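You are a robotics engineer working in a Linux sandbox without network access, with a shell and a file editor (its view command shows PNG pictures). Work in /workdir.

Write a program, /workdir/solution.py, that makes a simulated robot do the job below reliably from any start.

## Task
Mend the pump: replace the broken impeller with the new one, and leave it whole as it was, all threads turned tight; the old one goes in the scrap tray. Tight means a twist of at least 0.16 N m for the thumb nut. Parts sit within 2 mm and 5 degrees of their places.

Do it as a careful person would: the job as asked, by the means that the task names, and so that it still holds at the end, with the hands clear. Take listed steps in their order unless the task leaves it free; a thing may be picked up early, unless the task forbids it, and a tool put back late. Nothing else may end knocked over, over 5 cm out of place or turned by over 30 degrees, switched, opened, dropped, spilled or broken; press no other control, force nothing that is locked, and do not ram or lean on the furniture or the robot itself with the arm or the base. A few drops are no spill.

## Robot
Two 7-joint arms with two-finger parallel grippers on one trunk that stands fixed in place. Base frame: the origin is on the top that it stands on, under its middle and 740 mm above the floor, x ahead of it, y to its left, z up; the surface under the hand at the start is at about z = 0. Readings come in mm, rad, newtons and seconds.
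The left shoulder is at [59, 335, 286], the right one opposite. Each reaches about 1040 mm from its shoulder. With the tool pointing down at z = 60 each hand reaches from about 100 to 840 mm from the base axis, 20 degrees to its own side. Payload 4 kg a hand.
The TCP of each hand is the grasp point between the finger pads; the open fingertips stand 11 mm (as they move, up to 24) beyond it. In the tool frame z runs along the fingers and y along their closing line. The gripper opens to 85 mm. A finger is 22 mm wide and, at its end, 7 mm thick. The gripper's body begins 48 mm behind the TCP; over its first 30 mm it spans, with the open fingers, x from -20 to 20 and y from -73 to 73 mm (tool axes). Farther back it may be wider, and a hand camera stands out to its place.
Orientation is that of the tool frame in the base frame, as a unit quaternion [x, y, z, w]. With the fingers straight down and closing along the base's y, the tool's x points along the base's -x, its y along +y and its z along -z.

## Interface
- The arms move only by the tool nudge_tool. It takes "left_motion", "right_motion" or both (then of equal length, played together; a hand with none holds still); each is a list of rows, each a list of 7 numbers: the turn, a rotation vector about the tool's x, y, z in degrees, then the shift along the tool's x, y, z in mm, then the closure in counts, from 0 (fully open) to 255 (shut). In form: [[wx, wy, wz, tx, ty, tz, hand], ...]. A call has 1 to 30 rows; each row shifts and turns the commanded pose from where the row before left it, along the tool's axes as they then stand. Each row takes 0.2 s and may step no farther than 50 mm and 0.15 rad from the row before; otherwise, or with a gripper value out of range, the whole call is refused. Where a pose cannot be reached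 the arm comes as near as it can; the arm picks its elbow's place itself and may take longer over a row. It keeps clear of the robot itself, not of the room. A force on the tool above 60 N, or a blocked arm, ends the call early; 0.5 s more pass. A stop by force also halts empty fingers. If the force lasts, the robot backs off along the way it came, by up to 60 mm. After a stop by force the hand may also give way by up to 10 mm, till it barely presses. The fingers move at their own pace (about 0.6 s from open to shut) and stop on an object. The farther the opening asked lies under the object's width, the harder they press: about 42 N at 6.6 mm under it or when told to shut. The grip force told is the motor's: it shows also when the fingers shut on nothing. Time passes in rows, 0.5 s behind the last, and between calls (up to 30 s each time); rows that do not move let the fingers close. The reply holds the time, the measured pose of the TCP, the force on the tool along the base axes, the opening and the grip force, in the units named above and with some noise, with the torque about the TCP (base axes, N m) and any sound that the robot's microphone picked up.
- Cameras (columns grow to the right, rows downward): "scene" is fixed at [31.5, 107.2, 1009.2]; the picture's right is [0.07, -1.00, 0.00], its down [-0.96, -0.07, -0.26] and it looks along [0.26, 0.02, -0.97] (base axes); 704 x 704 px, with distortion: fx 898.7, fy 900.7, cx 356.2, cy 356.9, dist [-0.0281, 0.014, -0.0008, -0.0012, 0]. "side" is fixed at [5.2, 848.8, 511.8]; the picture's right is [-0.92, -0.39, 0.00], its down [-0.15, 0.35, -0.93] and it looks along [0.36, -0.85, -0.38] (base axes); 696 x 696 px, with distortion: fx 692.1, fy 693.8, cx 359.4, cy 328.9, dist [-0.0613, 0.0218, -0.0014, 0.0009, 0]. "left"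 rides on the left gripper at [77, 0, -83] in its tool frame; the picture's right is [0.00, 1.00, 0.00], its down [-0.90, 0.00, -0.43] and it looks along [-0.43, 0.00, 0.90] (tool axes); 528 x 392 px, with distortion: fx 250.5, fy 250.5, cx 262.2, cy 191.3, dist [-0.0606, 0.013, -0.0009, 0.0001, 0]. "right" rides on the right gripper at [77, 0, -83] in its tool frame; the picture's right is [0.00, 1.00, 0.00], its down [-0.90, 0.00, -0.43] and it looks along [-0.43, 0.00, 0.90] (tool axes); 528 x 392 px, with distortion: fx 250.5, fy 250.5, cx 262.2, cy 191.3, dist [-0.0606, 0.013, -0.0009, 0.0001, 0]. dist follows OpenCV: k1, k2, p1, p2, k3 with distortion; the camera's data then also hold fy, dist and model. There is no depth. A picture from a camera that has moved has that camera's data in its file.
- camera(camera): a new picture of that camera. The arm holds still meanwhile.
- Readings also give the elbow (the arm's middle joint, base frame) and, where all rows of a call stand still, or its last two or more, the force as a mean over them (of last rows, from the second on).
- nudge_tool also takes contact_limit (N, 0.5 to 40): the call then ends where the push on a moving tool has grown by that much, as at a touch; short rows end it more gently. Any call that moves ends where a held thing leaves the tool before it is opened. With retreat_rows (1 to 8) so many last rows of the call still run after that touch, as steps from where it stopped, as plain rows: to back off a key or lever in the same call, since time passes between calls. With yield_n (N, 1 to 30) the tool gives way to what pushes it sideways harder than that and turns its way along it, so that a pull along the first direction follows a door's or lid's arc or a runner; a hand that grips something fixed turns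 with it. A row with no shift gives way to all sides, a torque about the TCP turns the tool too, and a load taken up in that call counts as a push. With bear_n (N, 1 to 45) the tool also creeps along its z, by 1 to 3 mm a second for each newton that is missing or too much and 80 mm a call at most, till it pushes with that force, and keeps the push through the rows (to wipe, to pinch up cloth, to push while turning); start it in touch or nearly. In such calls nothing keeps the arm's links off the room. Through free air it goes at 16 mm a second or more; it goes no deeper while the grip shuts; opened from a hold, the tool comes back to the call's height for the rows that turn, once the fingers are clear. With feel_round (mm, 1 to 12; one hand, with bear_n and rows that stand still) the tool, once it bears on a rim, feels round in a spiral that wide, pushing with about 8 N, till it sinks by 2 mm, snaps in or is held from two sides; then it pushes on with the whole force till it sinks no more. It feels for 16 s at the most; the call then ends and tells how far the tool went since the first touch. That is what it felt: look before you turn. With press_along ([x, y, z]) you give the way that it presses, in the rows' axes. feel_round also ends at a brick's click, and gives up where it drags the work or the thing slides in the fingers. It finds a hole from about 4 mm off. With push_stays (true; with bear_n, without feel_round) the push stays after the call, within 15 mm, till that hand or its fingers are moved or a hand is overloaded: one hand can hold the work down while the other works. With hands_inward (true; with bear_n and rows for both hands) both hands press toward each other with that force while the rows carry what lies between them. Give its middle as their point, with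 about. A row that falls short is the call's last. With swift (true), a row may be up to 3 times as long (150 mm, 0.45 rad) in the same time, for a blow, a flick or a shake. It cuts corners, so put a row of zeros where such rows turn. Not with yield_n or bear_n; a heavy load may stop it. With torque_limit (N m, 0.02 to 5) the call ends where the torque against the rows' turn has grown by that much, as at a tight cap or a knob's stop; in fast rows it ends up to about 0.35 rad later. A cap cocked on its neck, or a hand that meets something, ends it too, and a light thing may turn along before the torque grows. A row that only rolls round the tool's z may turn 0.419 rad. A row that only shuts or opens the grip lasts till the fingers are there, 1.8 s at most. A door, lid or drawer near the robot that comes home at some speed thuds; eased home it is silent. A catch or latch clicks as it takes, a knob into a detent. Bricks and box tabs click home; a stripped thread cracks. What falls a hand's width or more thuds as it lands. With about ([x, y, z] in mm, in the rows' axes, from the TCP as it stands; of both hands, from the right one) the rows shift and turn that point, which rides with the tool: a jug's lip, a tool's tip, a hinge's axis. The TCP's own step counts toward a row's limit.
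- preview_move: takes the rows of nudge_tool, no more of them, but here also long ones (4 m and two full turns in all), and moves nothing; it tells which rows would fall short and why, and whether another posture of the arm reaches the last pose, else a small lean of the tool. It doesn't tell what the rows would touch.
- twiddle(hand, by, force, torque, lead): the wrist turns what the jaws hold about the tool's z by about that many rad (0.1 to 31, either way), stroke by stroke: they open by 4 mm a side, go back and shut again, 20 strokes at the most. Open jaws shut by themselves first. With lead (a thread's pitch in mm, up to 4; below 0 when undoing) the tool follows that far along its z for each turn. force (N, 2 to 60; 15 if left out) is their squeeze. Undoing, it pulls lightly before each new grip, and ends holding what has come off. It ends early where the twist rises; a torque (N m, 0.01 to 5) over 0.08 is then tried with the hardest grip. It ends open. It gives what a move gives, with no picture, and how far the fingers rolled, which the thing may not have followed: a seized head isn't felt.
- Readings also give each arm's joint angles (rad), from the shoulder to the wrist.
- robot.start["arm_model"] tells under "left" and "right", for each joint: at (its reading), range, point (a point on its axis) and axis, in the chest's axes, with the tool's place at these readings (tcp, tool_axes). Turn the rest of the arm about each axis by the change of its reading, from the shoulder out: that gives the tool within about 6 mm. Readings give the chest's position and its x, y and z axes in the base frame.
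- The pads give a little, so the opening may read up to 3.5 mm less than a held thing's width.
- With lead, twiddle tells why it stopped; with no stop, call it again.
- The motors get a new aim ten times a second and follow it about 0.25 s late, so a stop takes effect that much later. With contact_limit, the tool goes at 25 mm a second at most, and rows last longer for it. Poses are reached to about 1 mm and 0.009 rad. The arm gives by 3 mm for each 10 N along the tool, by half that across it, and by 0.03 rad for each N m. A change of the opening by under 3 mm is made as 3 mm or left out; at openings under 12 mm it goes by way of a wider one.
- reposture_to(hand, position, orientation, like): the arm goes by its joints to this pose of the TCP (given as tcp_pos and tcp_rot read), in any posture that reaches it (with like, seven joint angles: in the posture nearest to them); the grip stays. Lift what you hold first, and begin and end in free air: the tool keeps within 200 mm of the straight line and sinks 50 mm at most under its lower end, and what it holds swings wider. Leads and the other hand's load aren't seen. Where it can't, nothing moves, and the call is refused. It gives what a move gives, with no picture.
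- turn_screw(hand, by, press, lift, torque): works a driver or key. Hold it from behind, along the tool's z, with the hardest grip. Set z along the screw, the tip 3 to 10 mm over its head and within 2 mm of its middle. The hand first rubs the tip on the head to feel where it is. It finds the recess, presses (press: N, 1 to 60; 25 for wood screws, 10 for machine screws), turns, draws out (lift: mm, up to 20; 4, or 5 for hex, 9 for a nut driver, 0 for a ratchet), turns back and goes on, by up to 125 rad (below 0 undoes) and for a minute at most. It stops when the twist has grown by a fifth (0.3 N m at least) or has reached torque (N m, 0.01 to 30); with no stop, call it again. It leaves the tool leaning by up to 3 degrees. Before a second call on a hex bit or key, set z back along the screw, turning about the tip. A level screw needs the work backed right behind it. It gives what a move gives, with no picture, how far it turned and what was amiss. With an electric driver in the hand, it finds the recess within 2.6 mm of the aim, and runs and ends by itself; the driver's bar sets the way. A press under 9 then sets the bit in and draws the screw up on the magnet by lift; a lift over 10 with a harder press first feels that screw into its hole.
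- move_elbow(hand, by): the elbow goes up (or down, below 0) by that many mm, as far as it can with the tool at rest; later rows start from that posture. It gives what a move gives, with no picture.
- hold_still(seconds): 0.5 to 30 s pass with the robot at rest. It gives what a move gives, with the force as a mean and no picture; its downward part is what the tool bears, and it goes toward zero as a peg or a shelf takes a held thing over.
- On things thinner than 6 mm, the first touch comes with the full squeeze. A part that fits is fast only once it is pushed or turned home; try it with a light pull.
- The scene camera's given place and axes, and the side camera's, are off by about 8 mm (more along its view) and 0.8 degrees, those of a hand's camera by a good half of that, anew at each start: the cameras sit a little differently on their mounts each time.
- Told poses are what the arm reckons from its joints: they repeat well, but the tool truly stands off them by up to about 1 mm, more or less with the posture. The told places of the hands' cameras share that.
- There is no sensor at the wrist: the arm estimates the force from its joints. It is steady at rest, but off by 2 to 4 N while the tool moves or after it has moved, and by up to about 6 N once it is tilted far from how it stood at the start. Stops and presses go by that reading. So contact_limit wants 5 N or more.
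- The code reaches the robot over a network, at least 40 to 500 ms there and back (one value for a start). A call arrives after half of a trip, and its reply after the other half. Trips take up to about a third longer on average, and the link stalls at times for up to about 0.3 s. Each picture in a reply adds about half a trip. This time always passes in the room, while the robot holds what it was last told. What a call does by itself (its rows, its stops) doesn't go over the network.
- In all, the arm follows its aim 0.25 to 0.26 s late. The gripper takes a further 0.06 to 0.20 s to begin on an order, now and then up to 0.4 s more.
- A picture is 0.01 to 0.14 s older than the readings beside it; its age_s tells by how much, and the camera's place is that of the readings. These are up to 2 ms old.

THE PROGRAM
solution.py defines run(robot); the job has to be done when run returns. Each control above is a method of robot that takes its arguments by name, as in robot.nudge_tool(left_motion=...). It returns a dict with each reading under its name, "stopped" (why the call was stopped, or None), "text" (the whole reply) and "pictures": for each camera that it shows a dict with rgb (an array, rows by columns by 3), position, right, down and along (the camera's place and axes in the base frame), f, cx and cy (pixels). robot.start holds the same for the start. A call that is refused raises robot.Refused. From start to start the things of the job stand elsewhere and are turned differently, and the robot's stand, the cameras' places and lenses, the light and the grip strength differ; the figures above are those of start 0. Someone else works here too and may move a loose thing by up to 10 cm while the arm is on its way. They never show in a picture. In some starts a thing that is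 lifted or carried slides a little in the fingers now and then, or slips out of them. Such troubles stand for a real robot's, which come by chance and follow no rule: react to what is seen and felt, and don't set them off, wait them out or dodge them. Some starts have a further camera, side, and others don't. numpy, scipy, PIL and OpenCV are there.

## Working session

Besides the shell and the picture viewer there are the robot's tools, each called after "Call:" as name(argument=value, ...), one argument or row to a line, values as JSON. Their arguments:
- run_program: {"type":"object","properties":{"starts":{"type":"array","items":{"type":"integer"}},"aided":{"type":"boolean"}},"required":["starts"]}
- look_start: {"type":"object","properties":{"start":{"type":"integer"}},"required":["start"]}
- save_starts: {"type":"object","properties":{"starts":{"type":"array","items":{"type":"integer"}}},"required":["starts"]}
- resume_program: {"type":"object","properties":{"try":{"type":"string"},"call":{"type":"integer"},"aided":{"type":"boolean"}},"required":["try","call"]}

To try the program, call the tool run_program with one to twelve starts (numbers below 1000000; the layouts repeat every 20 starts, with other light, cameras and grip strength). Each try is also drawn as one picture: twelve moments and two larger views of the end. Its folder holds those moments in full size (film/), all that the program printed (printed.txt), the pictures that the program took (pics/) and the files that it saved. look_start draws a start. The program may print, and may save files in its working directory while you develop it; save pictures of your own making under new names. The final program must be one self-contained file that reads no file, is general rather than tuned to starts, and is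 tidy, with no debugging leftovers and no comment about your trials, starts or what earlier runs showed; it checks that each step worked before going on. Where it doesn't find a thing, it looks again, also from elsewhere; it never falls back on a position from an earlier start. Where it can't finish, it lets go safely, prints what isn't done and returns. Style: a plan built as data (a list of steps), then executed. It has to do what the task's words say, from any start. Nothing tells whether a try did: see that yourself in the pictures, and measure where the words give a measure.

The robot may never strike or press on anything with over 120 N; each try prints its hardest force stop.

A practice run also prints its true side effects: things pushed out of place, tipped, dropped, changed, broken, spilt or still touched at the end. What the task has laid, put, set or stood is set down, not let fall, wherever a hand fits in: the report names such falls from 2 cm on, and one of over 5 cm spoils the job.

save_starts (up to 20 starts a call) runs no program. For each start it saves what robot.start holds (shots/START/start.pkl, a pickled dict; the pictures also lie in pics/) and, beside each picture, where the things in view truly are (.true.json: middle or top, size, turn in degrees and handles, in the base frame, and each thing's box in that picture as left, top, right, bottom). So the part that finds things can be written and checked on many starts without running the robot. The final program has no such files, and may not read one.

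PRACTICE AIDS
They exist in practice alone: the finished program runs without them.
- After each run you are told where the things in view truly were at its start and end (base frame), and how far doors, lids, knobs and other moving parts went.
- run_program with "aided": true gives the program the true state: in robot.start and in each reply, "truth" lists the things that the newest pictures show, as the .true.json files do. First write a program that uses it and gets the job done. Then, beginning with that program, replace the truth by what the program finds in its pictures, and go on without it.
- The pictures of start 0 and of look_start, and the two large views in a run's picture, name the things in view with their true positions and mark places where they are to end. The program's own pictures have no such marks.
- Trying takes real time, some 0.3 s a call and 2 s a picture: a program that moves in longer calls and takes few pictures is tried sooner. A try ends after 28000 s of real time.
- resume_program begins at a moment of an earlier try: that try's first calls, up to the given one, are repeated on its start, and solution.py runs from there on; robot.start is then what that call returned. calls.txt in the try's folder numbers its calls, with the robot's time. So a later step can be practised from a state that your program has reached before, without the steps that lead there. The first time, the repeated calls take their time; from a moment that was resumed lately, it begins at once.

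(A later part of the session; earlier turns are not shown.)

```bash
cd /workdir; cat src/a_head.py src/b_shapes.py src/c_view.py src/d_fit.py
```

```text
"""Mend the pump: strip it, scrap the broken impeller, fit the new one, rebuild and tighten it.

The right arm does the work. Things are found and measured by fitting their outlines to the
pictures of its hand camera. Lengths are in mm and angles in degrees unless said otherwise.
"""
from copy import copy
from dataclasses import dataclass, field
from itertools import chain, islice, product

import cv2
import numpy as np
from scipy import ndimage
from scipy.spatial.transform import Rotation


class Trouble(Exception):
    """A step did not work."""


# ---------------------------------------------------------------- geometry

def rot(axis, degrees):
    return Rotation.from_euler(axis, degrees, degrees=True).as_matrix()


def wrap(angle, period=360.0):
    return (angle + period / 2) % period - period / 2


def ramp(value, low, high):
    return np.clip((value - low) / (high - low), 0.0, 1.0)


class Pose:
    """A position and a set of axes."""

    def __init__(self, pos=(0, 0, 0), axes=None, yaw=0.0):
        self.pos = np.array(pos, float)
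        self.axes = rot('z', yaw) if axes is None else np.array(axes, float)

    def __call__(self, points):
        return np.asarray(points, float) @ self.axes.T + self.pos

    def __mul__(self, other):
        return Pose(self(other.pos), self.axes @ other.axes)

    def inverse(self):
        return Pose(-self.axes.T @ self.pos, self.axes.T)

    def nudged(self, shift=(0, 0, 0), turn=(0, 0, 0)):
        """Shifted along, and turned about, the outer frame's axes."""
        turned = Rotation.from_rotvec(turn, degrees=True).as_matrix() @ self.axes
        return Pose(self.pos + shift, turned)

    @property
    def xy(self):
        return self.pos[:2]

    @property
    def yaw(self):
        return np.degrees(np.arctan2(self.axes[1, 0], self.axes[0, 0]))


def circle(radius, z, at=(0, 0), count=36):
    angles = np.linspace(0, 2 * np.pi, count, endpoint=False)
    return np.c_[at[0] + radius * np.cos(angles), at[1] + radius * np.sin(angles), np.full(count, z)]


def cylinder(radius, low, high, at=(0, 0)):
    return np.r_[circle(radius, low, at), circle(radius, high, at)]


def prism(corners, low, high):
    return np.array([[x, y, z] for z in (low, high) for x, y in corners], float)


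def box(xs, ys, zs):
    return prism([(x, y) for x in xs for y in ys], *zs)


def around(points, angles):
    return [points @ rot('z', angle).T for angle in angles]


# ---------------------------------------------------------------- what things look like

@dataclass(eq=False)
class Shape:
    colour: str
    pieces: list                                 # convex solids, as their corners
    holes: list = field(default_factory=list)    # rims of dark holes, as (x, y, z, radius)
    covers: list = field(default_factory=list)   # solids that hide part of the outline
    period: float = 0.0                          # turn after which it looks the same; 0 if round

    def solids(self, pose):
        return [pose(solid) for solid in self.pieces + self.covers]

    @property
    def height(self):
        return max(piece[:, 2].max() for piece in self.pieces)


# The pump's frame: the origin is on the table under its shaft, and x runs along the spout.
STUD_ANGLES = (60, 180, 300)
STUDS = [rot('z', angle) @ [51, 0, 0] for angle in STUD_ANGLES]
SPOUT = cylinder(11, 30, 70) @ rot('y', 90).T + [0, 0, 12]
EAR = prism([(30, -13.6), (56, -8.3), (60, -4), (60, 4), (56, 8.3), (30, 13.6)], 1.5, 3.3)
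VANES = around(box((-22.8, 22.8), (-1.1, 1.1), (0, 14.8)), (0, 60, 120))

NUT = Shape('yellow', [cylinder(11.6, 8.8, 20.6), cylinder(7, 0, 8.8)], [(0, 0, 20.6, 3.1)])
CAP = Shape('red', [np.r_[cylinder(7.9, 0, 11), circle(7.4, 12.2)]])
TRAP = Shape('green', [cylinder(28.9, 0, 38.8)], [(0, 0, 38.8, 13.7)])
HOUSING = Shape('white', [cylinder(37.6, 0, 40.6), cylinder(16.2, 40.6, 60.6), SPOUT],
                [(0, 0, 60.6, 13.3)], period=360)
RING = Shape('white', [cylinder(36.8, 1.5, 3.3), cylinder(20.5, 3.3, 14.7)] + around(EAR, STUD_ANGLES),
             [(0, 0, 14.7, 17.6)] + [(x, y, 3.2, 3.7) for x, y, _ in STUDS], period=120)
IMPELLER = Shape('blue', [cylinder(22.9, 0, 2.2)] + VANES, [(0, 0, 15.7, 3.1)], period=60)
BROKEN_IMPELLER = Shape('tan', [cylinder(22.9, 0, 2.2), cylinder(8, 0, 15.7)], [(0, 0, 15.7, 3.1)])
TRAY = Shape('yellow', [np.concatenate([np.r_[circle(9.3, 0, (x, y)), circle(11.5, 21.5, (x, y))]
                                        for x in (-31, 31) for y in (-36.2, 36.2)])], period=180)
BOARD = Shape('wood', [box((-84.7, 84.7), (-69.8, 69.8), (4, 22))], period=180,
              covers=[cylinder(42, 18, 112), SPOUT + [0, 0, 66], box((-32, 32), (-62, -20), (18, 55))]
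              + [cylinder(13, 60, 140, stud) for stud in STUDS])
THREE_NUTS = Shape('yellow', [cylinder(11.6, 121.8, 133.6, stud) for stud in STUDS],
                   [(x, y, 133.6, 3.1) for x, y, _ in STUDS], period=120)


def fingertip(opening):
    """How far the fingertips stand beyond the TCP at this opening."""
    return 10.8 + 0.925 * (np.sqrt(57.15 ** 2 - (37.6 - (85 - opening) / 2) ** 2) - 43.04)


def finger_solids(opening):
    """The fingers and their links as convex solids in the tool frame."""
    tip, half = fingertip(opening), opening / 2
    pad = box((-11, 11), (half, half + 8), (tip - 38, tip))
    knuckle = np.r_[box((-14, 14), (half + 6, half + 17), (tip - 19, tip - 19)),
                    box((-14, 14), (half + 3, half + 34), (tip - 56, tip - 50))]
    link = np.r_[box((-19, 19), (half + 10, half + 40), (tip - 60, tip - 45)),
                 box((-19, 19), (8, 66), (-75, -75))]
    palm = box((-22, 22), (-45, 45), (-75, -55))
    return [solid * [1, side, 1] for solid in (pad, knuckle, link) for side in (1, -1)] + [palm]


# ---------------------------------------------------------------- pictures

def mat_colour(rgb, hint=None):
    """The mat's colour in this picture: its commonest tint, near the hinted one if given."""
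    pixels = rgb[::3, ::3].reshape(-1, 3)
    logs = np.log(pixels)
    tints = logs[:, [0, 2]] - logs[:, [1]]
    if hint is None:
        greenish = tints.sum(axis=1) < -0.1
        tint = np.median(tints[greenish], axis=0)
    else:
        tint = np.log(hint[[0, 2]] / hint[1])
    for radius in (0.07, 0.05, 0.04):
        near = (np.linalg.norm(tints - tint, axis=1) < radius) & (pixels[:, 1] > 55)
        if near.mean() < 0.03:
            return hint
        tint = tints[near].mean(axis=0)
    return np.median(pixels[near], axis=0)


class Lens:
    """How a camera differs from what is told of it: its place on its mount and its focal length."""

    def __init__(self):
        self.adjust(np.zeros(7))

    def adjust(self, errors):
        self.errors = np.array(errors)
        self.mount = Pose().nudged(errors[:3], errors[3:6])
        self.zoom = 1 + errors[6] / 100


class View:
    """A picture with its camera, and its colours measured against the mat's."""

    def __init__(self, picture, lens, mat_hint=None, hiding=()):
        axes = np.array([picture['right'], picture['down'], picture['along']], float).T
        self.told = Pose(picture['position'], axes)
        self.lens = lens
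        self.focal = np.array([picture['f'], picture.get('fy', picture['f'])], float)
        self.centre = np.array([picture['cx'], picture['cy']], float)
        self.dist = np.array(picture.get('dist', np.zeros(5)), float)
        rgb = cv2.GaussianBlur(np.asarray(picture['rgb'], np.float32), (0, 0), 0.7) + 4
        self.mat = mat_colour(rgb, mat_hint)
        self.rgb = rgb / self.mat.astype(np.float32)
        self.size = rgb.shape[:2]
        self.hidden = self.paint(hiding, grow=2)
        self.maps = {}

    @property
    def camera(self):
        return self.told * self.lens.mount

    def project(self, points):
        local = self.camera.inverse()(points)
        flat = np.clip(local[..., :2] / np.maximum(local[..., 2:], 1.0), -3, 3)
        k1, k2, p1, p2, k3 = self.dist
        x, y = flat[..., 0], flat[..., 1]
        r2 = np.minimum(x * x + y * y, 2.5)
        gain = 1 + r2 * (k1 + r2 * (k2 + r2 * k3))
        bent = np.stack([x * gain + 2 * p1 * x * y + p2 * (r2 + 2 * x * x),
                         y * gain + 2 * p2 * x * y + p1 * (r2 + 2 * y * y)], axis=-1)
        return bent * self.focal * self.lens.zoom + self.centre

    def on_level(self, pixel, z):
        """Where a pixel's ray meets the level z."""
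        bent = (np.reshape(pixel, (1, 1, 2)) - self.centre) / (self.focal * self.lens.zoom)
        flat = cv2.undistortPoints(bent, np.eye(3), self.dist).ravel()
        camera = self.camera
        ray = camera.axes @ [*flat, 1.0]
        return camera.pos + ray * (z - camera.pos[2]) / min(ray[2], -1e-3)

    def paint(self, solids, grow=0):
        """A mask of the pixels that these convex solids cover."""
        mask = np.zeros(self.size, np.uint8)
        for solid in solids:
            hull = cv2.convexHull(np.round(self.project(solid) * 16).astype(np.int32))
            cv2.fillConvexPoly(mask, hull, 1, shift=4)
        return cv2.dilate(mask, np.ones((2 * grow + 1,) * 2, np.uint8)) > 0

    def behind(self, solids):
        """The same view, less what these solids hide."""
        view = copy(self)
        view.hidden = self.hidden | self.paint(solids, grow=2)
        return view

    def shows(self, pixels, margin=3):
        """Which of these pixels lie in the picture and clear of the fingers."""
        limits = np.array(self.size[::-1]) - 1
        inside = ((pixels >= margin) & (pixels <= limits - margin)).all(axis=-1)
        return inside & ~self.at(self.hidden, pixels)

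    def at(self, image, pixels):
        nearest = np.clip(np.round(pixels).astype(int), 0, np.array(self.size[::-1]) - 1)
        return image[nearest[..., 1], nearest[..., 0]]

    def share(self, colour):
        """How much each pixel, from 0 to 1, is of this colour."""
        if colour not in self.maps:
            logs = np.log(self.rgb)
            if colour == 'mat':
                logs = cv2.GaussianBlur(logs, (0, 0), 1.2)
            red, blue = logs[..., 0] - logs[..., 1], logs[..., 2] - logs[..., 1]
            self.maps[colour] = COLOURS[colour](red, blue, logs.mean(axis=2)).astype(np.float32)
        return self.maps[colour]


# Colours by log(red / green), log(blue / green) and log(brightness), all relative to the mat.
COLOURS = {
    'wood': lambda r, b, v: (ramp(r, .14, .24) * ramp(r, .58, .48)
                             * ramp(b, -.08, -.16) * ramp(b, -.65, -.5)),
    'tan': lambda r, b, v: ramp(r, .12, .22) * ramp(b, -.1, -.18) * ramp(b, -.58, -.42),
    'yellow': lambda r, b, v: ramp(b, -.3, -.55) * ramp(r, -.05, .05) * ramp(r, .7, .6),
    'blue': lambda r, b, v: ramp(b - r, .25, .55) * ramp(r, -.05, -.2) * ramp(b, .03, .12),
    'green': lambda r, b, v: ramp(-r - b, .2, .45) * ramp(r, -.05, -.15) * ramp(b, -.05, -.15),
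    'red': lambda r, b, v: ramp(r, .4, .7) * ramp(b, -.4, -.25),
    'white': lambda r, b, v: (np.maximum(ramp(v, .15, .3), ramp(r + b, .05, .11) * ramp(v, -.35, -.15))
                              * ramp(np.hypot(r - .1, b - .03), .26, .18)),
    'mat': lambda r, b, v: (ramp(np.abs(r + b + .01), .085, .065) * ramp(np.abs(r - b - .05), .21, .17)
                            * ramp(v, -.7, -.55) * ramp(v, .6, .5)),
}


# ---------------------------------------------------------------- fitting shapes to pictures

def outline(shape, pose, view):
    """Visible points of the shape's outline and holes: (own points, outward normals, on a hole?)."""
    points, normals, on_hole = [], [], []
    solids = [pose(piece) for piece in shape.pieces]
    for index, piece in enumerate(shape.pieces):
        pixels = view.project(solids[index])
        corners = cv2.convexHull(pixels.astype(np.float32), returnPoints=False).ravel()
        corners = np.r_[corners, corners[0]]
        run = np.r_[0, np.cumsum(np.linalg.norm(np.diff(pixels[corners], axis=0), axis=1))]
        marks = np.arange(0.7, min(run[-1], 4000), 2.0)
        own, ahead = (np.stack([np.interp(marks + step, run, piece[corners, axis]) for axis in range(3)], 1)
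                      for step in (0, 0.2))
        here = view.project(pose(own))
        along = view.project(pose(ahead)) - here
        normal = along[:, ::-1] * [1, -1] / (np.linalg.norm(along, axis=1, keepdims=True) + 1e-9)
        normal *= np.sign(((here - pixels.mean(axis=0)) * normal).sum(axis=1, keepdims=True))
        others = view.paint(solids[:index] + solids[index + 1:] + [pose(cover) for cover in shape.covers])
        keep = ~view.at(others, here + 1.5 * normal) & ~view.at(others, here + 3 * normal)
        points.append(own[keep])
        normals.append(normal[keep])
        on_hole.append(np.zeros(keep.sum(), bool))
    for x, y, z, radius in shape.holes:
        own = circle(radius, z, (x, y), 18 if radius < 6 else 48)
        here = view.project(pose(own))
        along = np.roll(here, -1, axis=0) - np.roll(here, 1, axis=0)
        normal = along[:, ::-1] * [1, -1] / (np.linalg.norm(along, axis=1, keepdims=True) + 1e-9)
        points.append(own)
        normals.append(normal * np.sign(((here.mean(axis=0) - here) * normal).sum(axis=1, keepdims=True)))
        on_hole.append(np.ones(len(own), bool))
    points, normals, on_hole = (np.concatenate(part) for part in (points, normals, on_hole))
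    here = view.project(pose(points))
    keep = view.shows(here - 2 * normals) & view.shows(here + 2 * normals)
    return points[keep], normals[keep], on_hole[keep]


def find_edges(shape, pose, view, reach):
    """For each outline point, the edge of the shape's colour within reach pixels across it."""
    points, normals, on_hole = outline(shape, pose, view)
    if not len(points):
        return points, normals, normals, on_hole, on_hole
    here = view.project(pose(points))
    steps = np.arange(-reach - 2.5, reach + 2.6, 0.5)
    grid = (here[:, None] + steps[None, :, None] * normals[:, None]).astype(np.float32)
    rgb, share = (cv2.remap(image, grid[..., 0], grid[..., 1], cv2.INTER_LINEAR, None, cv2.BORDER_REPLICATE)
                  for image in (view.rgb, view.share(shape.colour)))
    slope = np.linalg.norm(rgb[:, 2:] - rgb[:, :-2], axis=2)[:, 3:-3]
    light = rgb.sum(axis=2)
    leaves = share[:, :-8] - share[:, 8:]
    darkens = ramp(light[:, 1:-7] / light[:, 7:-1], 1.05, 1.5)
    score = np.sqrt(slope) * np.where(on_hole[:, None], darkens, leaves)
    peak = (slope[:, 1:-1] >= slope[:, :-2]) & (slope[:, 1:-1] > slope[:, 2:])
    offsets = steps[5:-5]
    score = score[:, 1:-1] * peak * np.exp(-0.5 * (offsets / (reach + 1.0)) ** 2)
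    rows, best = np.arange(len(points)), score.argmax(axis=1)
    before, top, after = (slope[rows, best + shift] for shift in range(3))
    offset = offsets[best] + 0.25 * np.clip((after - before) / (2 * top - before - after + 1e-9), -1, 1)
    return points, normals, here + offset[:, None] * normals, on_hole, score[rows, best] > 0.06


@dataclass
class Fit:
    pose: Pose
    support: float      # share of the visible outline that lies on an edge
    count: int          # how many points do


def fit(shapes, pose, views, give, reaches=(5, 3, 2, 2), lens_give=(0,) * 7):
    """Fit shapes that share one pose to the views.

    give tells how far each of x, y, z and the turns about them may stray (0 holds it).
    With lens_give, the views' lens is adjusted as well.
    """
    lens = views[0].lens
    give = np.r_[give, 0.3, 0.5, lens_give]
    free = give > 0
    values = np.r_[np.zeros(8), lens.errors]

    def apply(chosen):
        values[free] = chosen
        if free[8:].any():
            lens.adjust(values[8:])
        return pose.nudged(values[:3], values[3:6])

    def misses(chosen, matches):
        moved, result = apply(chosen), []
        for view, (points, normals, edges, on_hole, found) in matches:
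            across = ((view.project(moved(points[found])) - edges[found]) * normals[found]).sum(axis=1)
            result.append(across + np.where(on_hole[found], values[7], values[6]))
        return np.concatenate(result)

    best = values[free]
    for reach in reaches:
        matches = [(view, find_edges(shape, apply(best), view, reach)) for view in views for shape in shapes]
        total = sum(len(match[0]) for _, match in matches)
        if total < 8:
            return Fit(apply(best), 0.0, 0)
        for _ in range(4):
            miss = misses(best, matches)
            slopes = np.stack([misses(best + step, matches) - miss for step in 0.01 * np.eye(len(best))], 1) / 0.01
            weight = 1 / (1 + (miss / (0.25 * reach)) ** 2)
            prior = 1 / give[free] ** 2
            best = best - np.linalg.solve((slopes.T * weight) @ slopes + np.diag(prior),
                                          (slopes.T * weight) @ miss + prior * best)
    count = int((np.abs(misses(best, matches)) < 1.0).sum())
    return Fit(apply(best), count / total, count)


def match_outline(shape, pose, view, window, turns):
    """Slide the shape's silhouette over the picture, at each of the turns: (score, best pose)."""
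    votes = np.where(view.hidden, 0, 2 * view.share(shape.colour) - 1).astype(np.float32)
    anchor = pose(shape.pieces[0].mean(axis=0))
    best = -1.0, pose
    for turn in turns:
        turned = pose.nudged(turn=(0, 0, turn))
        body = view.paint([turned(piece) for piece in shape.pieces])
        if body.sum() < 12:
            continue
        band = int(np.clip(np.sqrt(body.sum()) / 8, 2, 7))
        brush = cv2.getStructuringElement(cv2.MORPH_ELLIPSE, (2 * band + 1,) * 2)
        clear = ~view.paint([turned(cover) for cover in shape.covers])
        inner = body & (cv2.erode(body.astype(np.uint8), brush) == 0) & clear
        outer = ~body & (cv2.dilate(body.astype(np.uint8), brush) > 0) & clear
        stencil = (inner / max(inner.sum(), 1) - outer / max(outer.sum(), 1)).astype(np.float32) / 2
        left, top, wide, high = cv2.boundingRect((inner | outer).astype(np.uint8))
        if not wide:
            continue
        area = np.pad(votes, window)[top:top + high + 2 * window, left:left + wide + 2 * window]
        scores = cv2.matchTemplate(area, stencil[top:top + high, left:left + wide], cv2.TM_CCORR)
        _, score, _, shift = cv2.minMaxLoc(scores)
        if score > best[0]:
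            moved = view.on_level(view.project(anchor) + shift - window, anchor[2])
            best = score, turned.nudged(moved - anchor)
    return best


def vane_yaw(pose, view):
    """An impeller's yaw, from the bright top edges of its vanes."""
    yaws = np.arange(0, 360, 1.5)
    tops = np.stack([circle(radius, 14.8, count=len(yaws)) for radius in range(10, 22, 2)]) + pose.pos
    pixels = view.project(tops).astype(np.float32)
    light = cv2.remap(view.rgb, pixels[..., 0], pixels[..., 1], cv2.INTER_LINEAR).sum(axis=(0, 2))
    ridge = light - np.maximum(np.roll(light, 7), np.roll(light, -7))
    folded = ndimage.gaussian_filter1d(ridge.reshape(6, -1).sum(axis=0), 1.5, mode='wrap')
    return pose.yaw + wrap(yaws[folded.argmax()] - pose.yaw, 60)


UPRIGHT = (30, 30, 0, 0, 0, 0)


def settle_on(shape, pose, view, window):
    """The shape, upright at the pose's height, within window pixels of that pose; or None."""
    turns = [0]
    if shape.period:
        turns = wrap(np.arange(0, shape.period, 6), shape.period)
    score, pose = match_outline(shape, pose, view, window, turns)
    if score < 0.3:
        return None
    if shape is IMPELLER:
        pose = fit([shape], pose, [view], UPRIGHT, (4, 2)).pose
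        return fit([shape], Pose(pose.pos, yaw=vane_yaw(pose, view)), [view], UPRIGHT, (2, 2))
    return fit([shape], pose, [view], (*UPRIGHT[:5], 20 if shape.period else 0))


def search(shape, view, z, allowed):
    """All places in a view where the shape seems to stand at height z, best first."""
    piece = shape.pieces[0]
    middle = piece.mean(axis=0)[2] + z
    radius = np.linalg.norm(piece[:, :2], axis=1).max()
    scale = radius * view.focal[0] / (view.camera.pos[2] - middle)
    share = np.where(view.hidden, 0, view.share(shape.colour)).astype(np.float32)
    blob = cv2.GaussianBlur(share, (0, 0), 0.6 * scale) - cv2.GaussianBlur(share, (0, 0), 1.2 * scale)
    peaks = np.argwhere((blob == ndimage.maximum_filter(blob, int(scale) + 3)) & (blob > 0.04))
    places = [view.on_level(peak[::-1].astype(float), middle) for peak in
              sorted(peaks, key=lambda peak: -blob[tuple(peak)])]
    fits = [settle_on(shape, Pose([*place[:2], z]), view, int(0.6 * scale) + 3)
            for place in [place for place in places if allowed(place[:2])][:8]]
    return sorted((found for found in fits if found), key=lambda found: -found.support)
```

```bash
cd /workdir; cat src/e_arm.py src/f_room.py src/g_job.py
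```

```text
# ---------------------------------------------------------------- the arm
# A stance is the TCP's x, y and z, the tool's yaw, and its lean about the fingers' closing line.

UP = np.array([0, 0, 1, 0, 0])
SHUT = 255
PITCH = 1.0


def attitude(yaw, lean):
    """The tool's axes. At yaw 0 the fingers close along y, and the camera is on the robot's side."""
    turn = Rotation.from_euler('ZY', np.stack([yaw, -lean], axis=-1), degrees=True)
    return turn.as_matrix() @ np.diag([-1.0, 1.0, -1.0])


def stance_of(tool):
    yaw, pitch, _ = Rotation.from_matrix(tool.axes @ attitude(0, 0).T).as_euler('ZYX', degrees=True)
    return np.r_[tool.pos, yaw, -pitch]


def tool_of(stance):
    return Pose(stance[:3], attitude(*stance[3:]))


def between(way, climb=15):
    """Stances along a way, one for each row."""
    stances = []
    for start, end in zip(way, way[1:]):
        change = end - start
        count = max(np.linalg.norm(change[:2]) / 40, abs(change[2]) / climb, np.linalg.norm(change[3:]) / 8)
        stances.extend(np.linspace(start, end, int(count) + 2)[1:])
    return np.array(stances)


class Arm:
    def __init__(self, robot, side):
        self.robot, self.side, self.closure = robot, side, 0
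        joints = robot.start['arm_model'][side]
        self.shoulder = np.add(robot.start['chest position'], joints['point'][1])
        self.read(robot.start)

    def read(self, reply):
        axes = Rotation.from_quat(reply[f'{self.side}_tcp_rot']).as_matrix()
        self.tool = Pose(reply[f'{self.side}_tcp_pos'], axes)
        self.stance = self.unwound(stance_of(self.tool))
        self.width = reply[f'{self.side}_grip_width']
        self.stopped = reply['stopped'] or ''
        self.text = reply['text']
        self.gripping = self.closure == SHUT and self.width > 8 and 'left the tool' not in self.stopped

    def heading(self, stances):
        return np.degrees(np.arctan2(stances[..., 1] - self.shoulder[1], stances[..., 0] - self.shoulder[0]))

    def unwound(self, stances):
        """The same stances, each with its yaw counted within the wrist's range."""
        stances = np.array(stances, float)
        middle = self.heading(stances) - 150
        stances[..., 3] = middle + wrap(stances[..., 3] - middle)
        return stances

    def reaches(self, stances):
        wrists = stances[:, :3] - 310 * attitude(stances[:, 3], stances[:, 4])[..., 2]
        stretch = np.linalg.norm(wrists - self.shoulder, axis=1)
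        roll = stances[:, 3] - self.heading(stances)
        return (stretch > 266) & (stretch < 715) & (roll > -300) & (roll < -8)

    def play(self, rows, **limits):
        for first in range(0, len(rows), 30):
            motion = [[float(value) for value in row] for row in rows[first:first + 30]]
            self.read(self.robot.nudge_tool(**{f'{self.side}_motion': motion}, **limits))
            if self.closure == SHUT and not self.gripping:
                raise Trouble('the fingers are empty')
            if self.stopped and not limits:
                raise Trouble(self.stopped)
            if self.stopped:
                return

    def move(self, *way, climb=15, **limits):
        tool, rows = self.tool, []
        for stance in between([self.stance, *way], climb):
            step = tool.inverse() * tool_of(stance)
            shift = np.round(step.pos, 1)
            turn = np.round(Rotation.from_matrix(step.axes).as_rotvec(degrees=True), 1)
            rows.append([*turn, *shift, self.closure])
            tool = tool * Pose().nudged(shift, turn)
        self.play(rows, **limits)

    def settle(self, goal):
        """Go to a stance close by, as exactly as the arm can."""
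        for _ in range(4):
            self.move(goal, climb=5)
            error = np.abs(self.stance - goal)
            if np.hypot(*error[:2]) < 0.35 and error[2] < 1 and error[3:].max() < 0.4:
                return
        if error.max() > 3:
            raise Trouble('the arm falls short')

    def lower(self, goal, push=6, climb=2):
        """Go down until there, or until something is felt twice; tells how far above the goal that is."""
        for _ in range(4):
            before = self.stance[2]
            self.move(goal, climb=climb, contact_limit=push)
            if not self.stopped or before - self.stance[2] < 1:
                break
        return self.stance[2] - goal[2]

    def open(self, opening):
        self.closure = round((85 - opening) * 3)
        self.play([[0] * 6 + [self.closure]])

    def shut(self):
        self.closure = SHUT
        self.play([[0] * 6 + [SHUT]])

    def roll(self, angle, lead=0.0, press=0.0, **limits):
        """Roll clockwise (below 0: back), going press mm deeper at once and lead mm with each turn."""
        count = int(abs(angle) / 8.3) + 1
        depths = np.round(np.r_[0, press + np.linspace(0, lead * angle / 360, count + 1)[1:]], 1)
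        self.play([[0, 0, round(angle / count, 1), 0, 0, step, self.closure] for step in np.diff(depths)], **limits)

    def twiddle(self, angle, torque):
        """Turn clockwise by this angle at most, and let go. Tells whether the torque was reached."""
        self.read(self.robot.twiddle(hand=self.side, by=float(np.radians(angle)), lead=PITCH, force=25, torque=torque))
        self.closure, self.gripping = round((85 - self.width) * 3), False
        return 'rose to the torque' in self.stopped


# ---------------------------------------------------------------- room to move

CELL = 2.5
FLOOR = np.stack(np.meshgrid(np.arange(-100, 600, CELL), np.arange(-480, 420, CELL), [0.0], indexing='ij'),
                 axis=-1)[:, :, 0]
BACK = 445                  # what stands beyond this x is taken to be as tall as a leaflet
CLUTTER_TOP, LEAFLET_TOP = 45, 275
ROBOT = [cylinder(55, 0, 60), cylinder(40, 0, 105, (45, 0)), cylinder(27, 0, 999),
         cylinder(50, 0, 999, (60, 330)), cylinder(50, 0, 999, (60, -330))]


def cell_of(points):
    cells = np.round((points[..., :2] - FLOOR[0, 0, :2]) / CELL).astype(int)
    return tuple(np.moveaxis(np.clip(cells, 0, np.array(FLOOR.shape[:2]) - 1), -1, 0))


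def footprint(solid, grow=0):
    mask = np.zeros(FLOOR.shape[:2], np.uint8)
    cv2.fillConvexPoly(mask, cv2.convexHull(np.stack(cell_of(solid)[::-1], axis=1).astype(np.int32)), 1)
    return cv2.dilate(mask, cv2.getStructuringElement(cv2.MORPH_ELLIPSE, (2 * grow + 1,) * 2)) > 0


def bare_mat(view):
    """The cells of the floor that a view shows, from well above, as bare mat."""
    rays = FLOOR - view.camera.pos
    steep = np.hypot(rays[..., 0], rays[..., 1]) < -1.1 * rays[..., 2]
    pixels = view.project(FLOOR[steep])
    bare = np.zeros_like(steep)
    bare[steep] = view.shows(pixels) & view.at(ndimage.binary_opening(view.share('mat') > 0.5, iterations=3), pixels)
    return bare


def hand_balls(opening):
    """Balls (x, y, z, radius) that hold the hand, its camera and the wrist, in the tool frame."""
    tip, half = fingertip(opening), opening / 2
    finger = [(5, half + 3, tip - 5, 6), (5, half + 6, tip - 18, 8), (3, half + 11, tip - 32, 12),
              (3, half + 17, tip - 48, 15), (9, 55 + half / 4, -62, 10), (9, 58, -95, 11), (6, 28, -70, 20)]
    fingers = np.concatenate([np.multiply(finger, (x, y, 1, 1)) for x in (1, -1) for y in (1, -1)])
    return np.r_[fingers, [(0, 0, -105, 42), (0, 0, -160, 46), (0, 0, -220, 50),
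                           (84, 0, -93, 34), (50, 0, -180, 36)]]


class Room:
    """What stands on the table, as a map of heights."""

    def __init__(self, bare, solids):
        heights = np.where(bare, 0, np.where(FLOOR[..., 0] > BACK, LEAFLET_TOP, CLUTTER_TOP))
        for solid in ROBOT + solids:
            heights = np.maximum(heights, footprint(solid) * int(np.ceil(solid[:, 2].max())))
        self.levels = [(top, CELL * (ndimage.distance_transform_edt(heights < top) - 0.5))
                       for top in np.unique(heights[heights > 0])]

    def gap(self, centres, radii):
        """For each set of balls, how near it comes to anything."""
        cells = cell_of(centres)
        gaps = [np.hypot(np.maximum(distance[cells], 0), np.maximum(centres[..., 2] - top, 0))
                for top, distance in self.levels]
        return (np.min(gaps, axis=0) - radii).min(axis=-1)

    def hand_gap(self, stances, opening):
        balls = hand_balls(opening)
        turned = np.einsum('sij,bj->sbi', attitude(stances[:, 3], stances[:, 4]), balls[:, :3])
        return self.gap(stances[:, None, :3] + turned, balls[:, 3])

    def shape_gap(self, shape, yaw, places):
        """The gap round a shape that stands at each of these places."""
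        middles = np.array([piece.mean(axis=0) * (1, 1, 0) for piece in shape.pieces])
        radii = [np.linalg.norm((piece - middle)[:, :2], axis=1).max()
                 for piece, middle in zip(shape.pieces, middles)]
        return self.gap(places[:, None] + Pose(yaw=yaw)(middles), np.array(radii))


# ---------------------------------------------------------------- the parts

@dataclass(eq=False)
class Part:
    name: str
    shape: Shape
    seat: tuple         # its foot's place in the pump's frame
    mouth: float        # the height of its foot from which the pump guides it
    width: float        # where the fingers take it
    opening: float      # of the fingers round it
    grip: float         # the fingertips' height above its foot
    key: float = 15     # it fits again after this turn
    jaws: tuple = tuple(range(0, 180, 15))   # directions across it in which the fingers may close
    push: float = 6     # newtons that seat it
    slack: float = 2.2  # it has gone in if it comes this near to its seat

    @property
    def hand_yaws(self):
        return np.add.outer(self.jaws, (90, 270)).ravel()


NUTS = [Part(f'thumb nut {number}', NUT, (x, y, 113), 121, width=24, opening=33, grip=5, slack=1.2)
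        for number, (x, y, _) in enumerate(STUDS, 1)]
CLAMP_RING = Part('clamp ring', RING, (0, 0, 109), 127, width=41, opening=52, grip=4.8, key=360)
PUMP_HOUSING = Part('housing', HOUSING, (0, 0, 66), 105, width=33, opening=44, grip=45, key=360)
COIN_TRAP = Part('coin trap', TRAP, (0, 0, 66), 100, width=58, opening=68, grip=22, key=360, jaws=(30, 90, 150))
LOCK_CAP = Part('lock cap', CAP, (0, 0, 87), 96, width=16, opening=27, grip=2, push=18)
OLD_IMPELLER = Part('broken impeller', BROKEN_IMPELLER, (0, 0, 71), 96, width=46, opening=52, grip=6.5, jaws=(120,))
NEW_IMPELLER = Part('new impeller', IMPELLER, (0, 0, 71), 96, width=46, opening=52, grip=3, key=60,
                    jaws=(0, 60, 120), slack=9)

THREAD_TURNS = 6.15         # from where a nut catches to where it bears on the ring
SNUG, FIRM = 0.25, 0.45     # N m, as the wrist reads them
CARRY = 152                 # what travels at this height clears the pump
BOARD_TOP, TRAY_FLOOR = 22, 4
LOOKOUTS = [(400, -190, 320, 0, -20), (380, 110, 320, 0, -20), (270, -30, 320, 0, -20),
            (270, -230, 320, -90, -20), (240, 150, 320, -90, -20), (200, -90, 320, -90, -20)]
SECOND_TRIES = [(0, 0), (0, 0), (1.2, 0), (-1.2, 0), (0, 1.2), (0, -1.2), (2.2, 0), (-2.2, 0)]


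def apart(first, second):
    """How much two poses differ, in mm or degrees."""
    return max(np.linalg.norm(first.xy - second.xy), abs(wrap(first.yaw - second.yaw)))


def upright(pose, z):
    return Pose([*pose.xy, z], yaw=pose.yaw)


def in_reach(xy):
    return 60 < xy[0] < 480 and -380 < xy[1] < 320


class Eyes:
    """Looking and getting about: knows where things are, and keeps the hand clear of them."""

    def __init__(self, robot):
        self.robot = robot
        self.arm = Arm(robot, 'right')
        self.lens, self.mat = Lens(), None
        self.bare = np.zeros(FLOOR.shape[:2], bool)
        self.pump = self.tray = None
        self.loose = {}                                         # part: its pose, if off the pump
        self.turns = {nut: THREAD_TURNS for nut in NUTS}        # how far each nut is screwed on
        self.held, self.hold = None, None                       # a part, and its pose in the tool frame

    # ------------------------------------------------------------ what is where

    def seat_of(self, part, z=None):
        if z is None:
            z = part.seat[2] + PITCH * (THREAD_TURNS - max(0, self.turns.get(part, THREAD_TURNS)))
        return self.pump * Pose([*part.seat[:2], z])

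    def pose_of(self, part):
        if part is self.held:
            return self.arm.tool * self.hold
        return self.loose.get(part) or self.seat_of(part)

    def ground(self, xy):
        """The height of what a thing that lies here rests on."""
        for pose, shape, z in ((self.pump, BOARD, BOARD_TOP), (self.tray, TRAY, TRAY_FLOOR)):
            if pose and (np.abs(pose.inverse()([*xy, 0])[:2]) < shape.pieces[0].max(axis=0)[:2]).all():
                return z
        return 0

    def room(self, less=(), more=()):
        things = [(self.pump, BOARD), (self.tray, TRAY)]
        things += [(pose, part.shape) for part, pose in self.loose.items() if part is not self.held]
        solids = [solid for pose, shape in things if pose and pose not in less for solid in shape.solids(pose)]
        return Room(self.bare, solids + list(more))

    def claim(self, shape, pose):
        """Take the ground under a known thing off the map of unknown clutter."""
        for piece in shape.pieces:
            self.bare |= footprint(pose(piece), grow=3)

    # ------------------------------------------------------------ getting about

    def travel(self, goal):
        """Go up, across and down to a stance, by way of the middle if the hand can't turn on the way."""
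        arm, room = self.arm, self.room()
        here, goal = arm.stance, arm.unwound(goal)
        below = here[2] - self.pose_of(self.held).pos[2] if self.held else 25
        up, over = (stance + UP * max(0, CARRY + below - stance[2]) for stance in (here, goal))
        middle = [290, np.clip((here[1] + goal[1]) / 2, -200, 100), max(up[2], over[2])]
        ways = [up, over], [up, np.r_[middle, here[3:]], np.r_[middle, goal[3:]], over]
        way = max(ways, key=lambda way: min(room.hand_gap(between(way)[:-1 or None], arm.width).min(initial=3), 3))
        arm.move(*way, goal)
        if np.abs(arm.stance - goal).max() > 4:
            arm.settle(goal)

    def rate(self, stances, opening, room):
        """How good each stance is; -inf where it is out of reach or the hand has no room."""
        gap = room.hand_gap(stances, opening)
        roll = np.abs(stances[:, 3] - self.arm.heading(stances) + 140)
        merit = np.minimum(gap, 18) - roll / 30 - 2 * np.abs(stances[:, 4])
        return np.where(self.arm.reaches(stances) & (gap > 2), merit, -np.inf)

    def look(self):
        arm = self.arm
        picture = self.robot.camera(camera=arm.side)['pictures'][arm.side]
        view = View(picture, self.lens, self.mat, [arm.tool(solid) for solid in finger_solids(arm.width)])
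        if self.pump:
            self.bare |= bare_mat(view)
        return view

    def look_down(self, xy, z=225, yaw=-90):
        """A view from over a place, or from as near to that as the hand has room."""
        wish = np.array([*xy, z, yaw, 0])
        changes = [(0, 0, rise, turn, 0) for rise in (0, 40, 80) for turn in range(-180, 180, 30)]
        stances = self.arm.unwound(wish + sorted(changes, key=lambda change: change[2] + abs(change[3])))
        fine = self.arm.reaches(stances) & (self.room().hand_gap(stances, self.arm.width) > 15)
        self.travel(stances[fine][0] if fine.any() else LOOKOUTS[2])
        return self.look()

    def looks_around(self, xy):
        """Views from ever farther from a place."""
        yield self.look_down(xy, 225, self.arm.stance[3])
        yield self.look_down(xy, 260, self.arm.stance[3] + 120)
        for stance in sorted(LOOKOUTS, key=lambda stance: np.linalg.norm(stance[:2] - xy)):
            self.travel(stance)
            yield self.look()

    def past_hand(self, view):
        return view.behind(self.held.shape.solids(self.pose_of(self.held))) if self.held else view

    # ------------------------------------------------------------ finding things

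    def survey(self):
        """Find the pump, measure the camera against it, and then find the tray and the new impeller."""
        self.pump, views, boards = None, [], []
        for stance in LOOKOUTS:
            self.travel(stance)
            views.append(self.look())
            self.mat = np.median([view.mat for view in views], axis=0)
            self.bare |= bare_mat(views[-1])
            boards += [fit([BOARD], found.pose, views[-1:], (30, 30, 15, 1, 1, 10))
                       for found in search(BOARD, views[-1], 0, in_reach)[:2]]
            if len(views) >= 3 and any(found.support > 0.6 and found.count > 100 for found in boards):
                break
        else:
            raise Trouble('the pump is not to be seen')
        pump = upright(max(boards, key=lambda found: found.count * found.support).pose, 0)
        views = self.calibrate(pump, views)
        self.bare = np.any([bare_mat(view) for view in views], axis=0)
        self.claim(BOARD, self.pump)
        self.tray = self.seek('the tray', TRAY, self.pump.xy, views)
        self.loose[NEW_IMPELLER] = self.seek('the new impeller', IMPELLER, self.pump.xy, views)

    def calibrate(self, pump, far):
        near = [self.look_down(pump.xy + (0, aside), z, yaw)
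                for aside, z, yaw in ((40, 220, -10), (-40, 250, -70), (40, 235, -130), (-30, 220, -190))]
        give, lens_give = (30, 30, 0, 0, 0, 10), (5, 5, 10, 0.5, 0.5, 0.5, 0.6)
        pump = match_outline(BOARD, pump, near[0], 40, range(-6, 7, 3))[1]
        pump = fit([BOARD], pump, near, give, (16, 10, 6), lens_give).pose
        pump = max((pump, pump.nudged(turn=(0, 0, 180))),
                   key=lambda pose: sum(match_outline(THREE_NUTS, pose, view, 12, [0])[0] for view in near))
        pump = fit([BOARD, THREE_NUTS], pump, near, give, (12, 8, 5, 3), lens_give).pose
        pump = fit([BOARD, THREE_NUTS], pump, near + far, give, (6, 4, 3, 2, 2), lens_give).pose
        if min(fit([BOARD, THREE_NUTS], pump, [view], (0.5,) * 3 + (0,) * 3, (2,)).support for view in near) < 0.6:
            self.lens.adjust(np.zeros(7))
            raise Trouble('the views of the pump do not agree')
        self.pump = pump
        return far + near

    def seek(self, name, shape, near, views=(), taken=()):
        """Search for a thing in these views and then in new ones, starting near a place."""
        def candidates(view):
            for z in (0,) if shape in (BOARD, TRAY) else (0, BOARD_TOP, TRAY_FLOOR):
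                def allowed(xy):
                    return (in_reach(xy) and (shape in (BOARD, TRAY) or self.ground(xy) == z)
                            and all(np.linalg.norm(xy - other) > 15 for other in taken))
                yield from (found for found in search(shape, view, z, allowed)
                            if found.support > 0.6 and allowed(found.pose.xy))

        for batch in chain([views], ([self.past_hand(view)] for view in self.looks_around(near))):
            found = [found for view in batch for found in candidates(view)]
            if found:
                pose = max(found, key=lambda found: found.count * found.support ** 2).pose
                self.claim(shape, pose)
                return pose
        raise Trouble(f'{name} is not to be seen')

    def sight_pump(self, view):
        """Measure the pump in this view, or else find it again. Tells whether it was where expected."""
        found = fit([BOARD], upright(self.pump, 0), [self.past_hand(view)], (2, 2, 0.4, 0, 0, 1.5), (6, 3, 2, 2))
        if found.support > 0.6 and found.count > 60:
            self.pump = upright(found.pose, 0)
            return True
        pump = self.seek('the pump', BOARD, self.pump.xy, [self.past_hand(view)])
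        self.pump = Pose(pump.pos, yaw=self.pump.yaw + wrap(pump.yaw - self.pump.yaw, 180))
        return False

    def sight(self, part, view):
        """Measure a part in this view, or else find it again. Tells whether it was where expected."""
        if part not in self.loose:
            return self.sight_pump(view)
        before = self.loose[part]
        found = settle_on(part.shape, before, view, 14)
        if found and found.support > 0.55:
            self.loose[part] = found.pose
            return True
        others = [pose.xy for other, pose in self.loose.items() if other is not part]
        pose = self.seek(f'the {part.name}', part.shape, before.xy, [view], others)
        period = part.shape.period
        self.loose[part] = Pose(pose.pos, yaw=before.yaw + (period and wrap(pose.yaw - before.yaw, period)))
        return False

    def sight_tray(self, view):
        view = self.past_hand(view)
        found = settle_on(TRAY, self.tray, view, 10)
        there = found and found.support > 0.5 and found.count > 40
        self.tray = found.pose if there else self.seek('the tray', TRAY, self.tray.xy, [view])
        return there

    def pump_lifted(self, part, view):
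        """Whether the pump has come up with a part that is being drawn off it."""
        fits = [fit([BOARD], self.pump.nudged((0, 0, rise)), [self.past_hand(view)], (3, 3, 5, 2, 2, 2), (8, 4, 2))
                for rise in (0, 8, 16)]
        return max(fits, key=lambda found: found.count).pose([*part.seat[:2], 0])[2] > 5

    def above_seat(self, part, view, heights=(0,)):
        """How far above its seat the view shows a part on the pump; None if it is not seen there."""
        if not self.sight_pump(view):
            return None
        seat = self.seat_of(part, part.seat[2])
        found = max((fit([part.shape], seat.nudged((0, 0, height)), [view], (0.3, 0.3, 2, 0, 0, 0), (4, 2, 2))
                     for height in heights), key=lambda found: found.count)
        there = found.support > 0.3 and np.linalg.norm(found.pose.xy - seat.xy) < 2
        return found.pose.pos[2] - part.seat[2] if there else None
```

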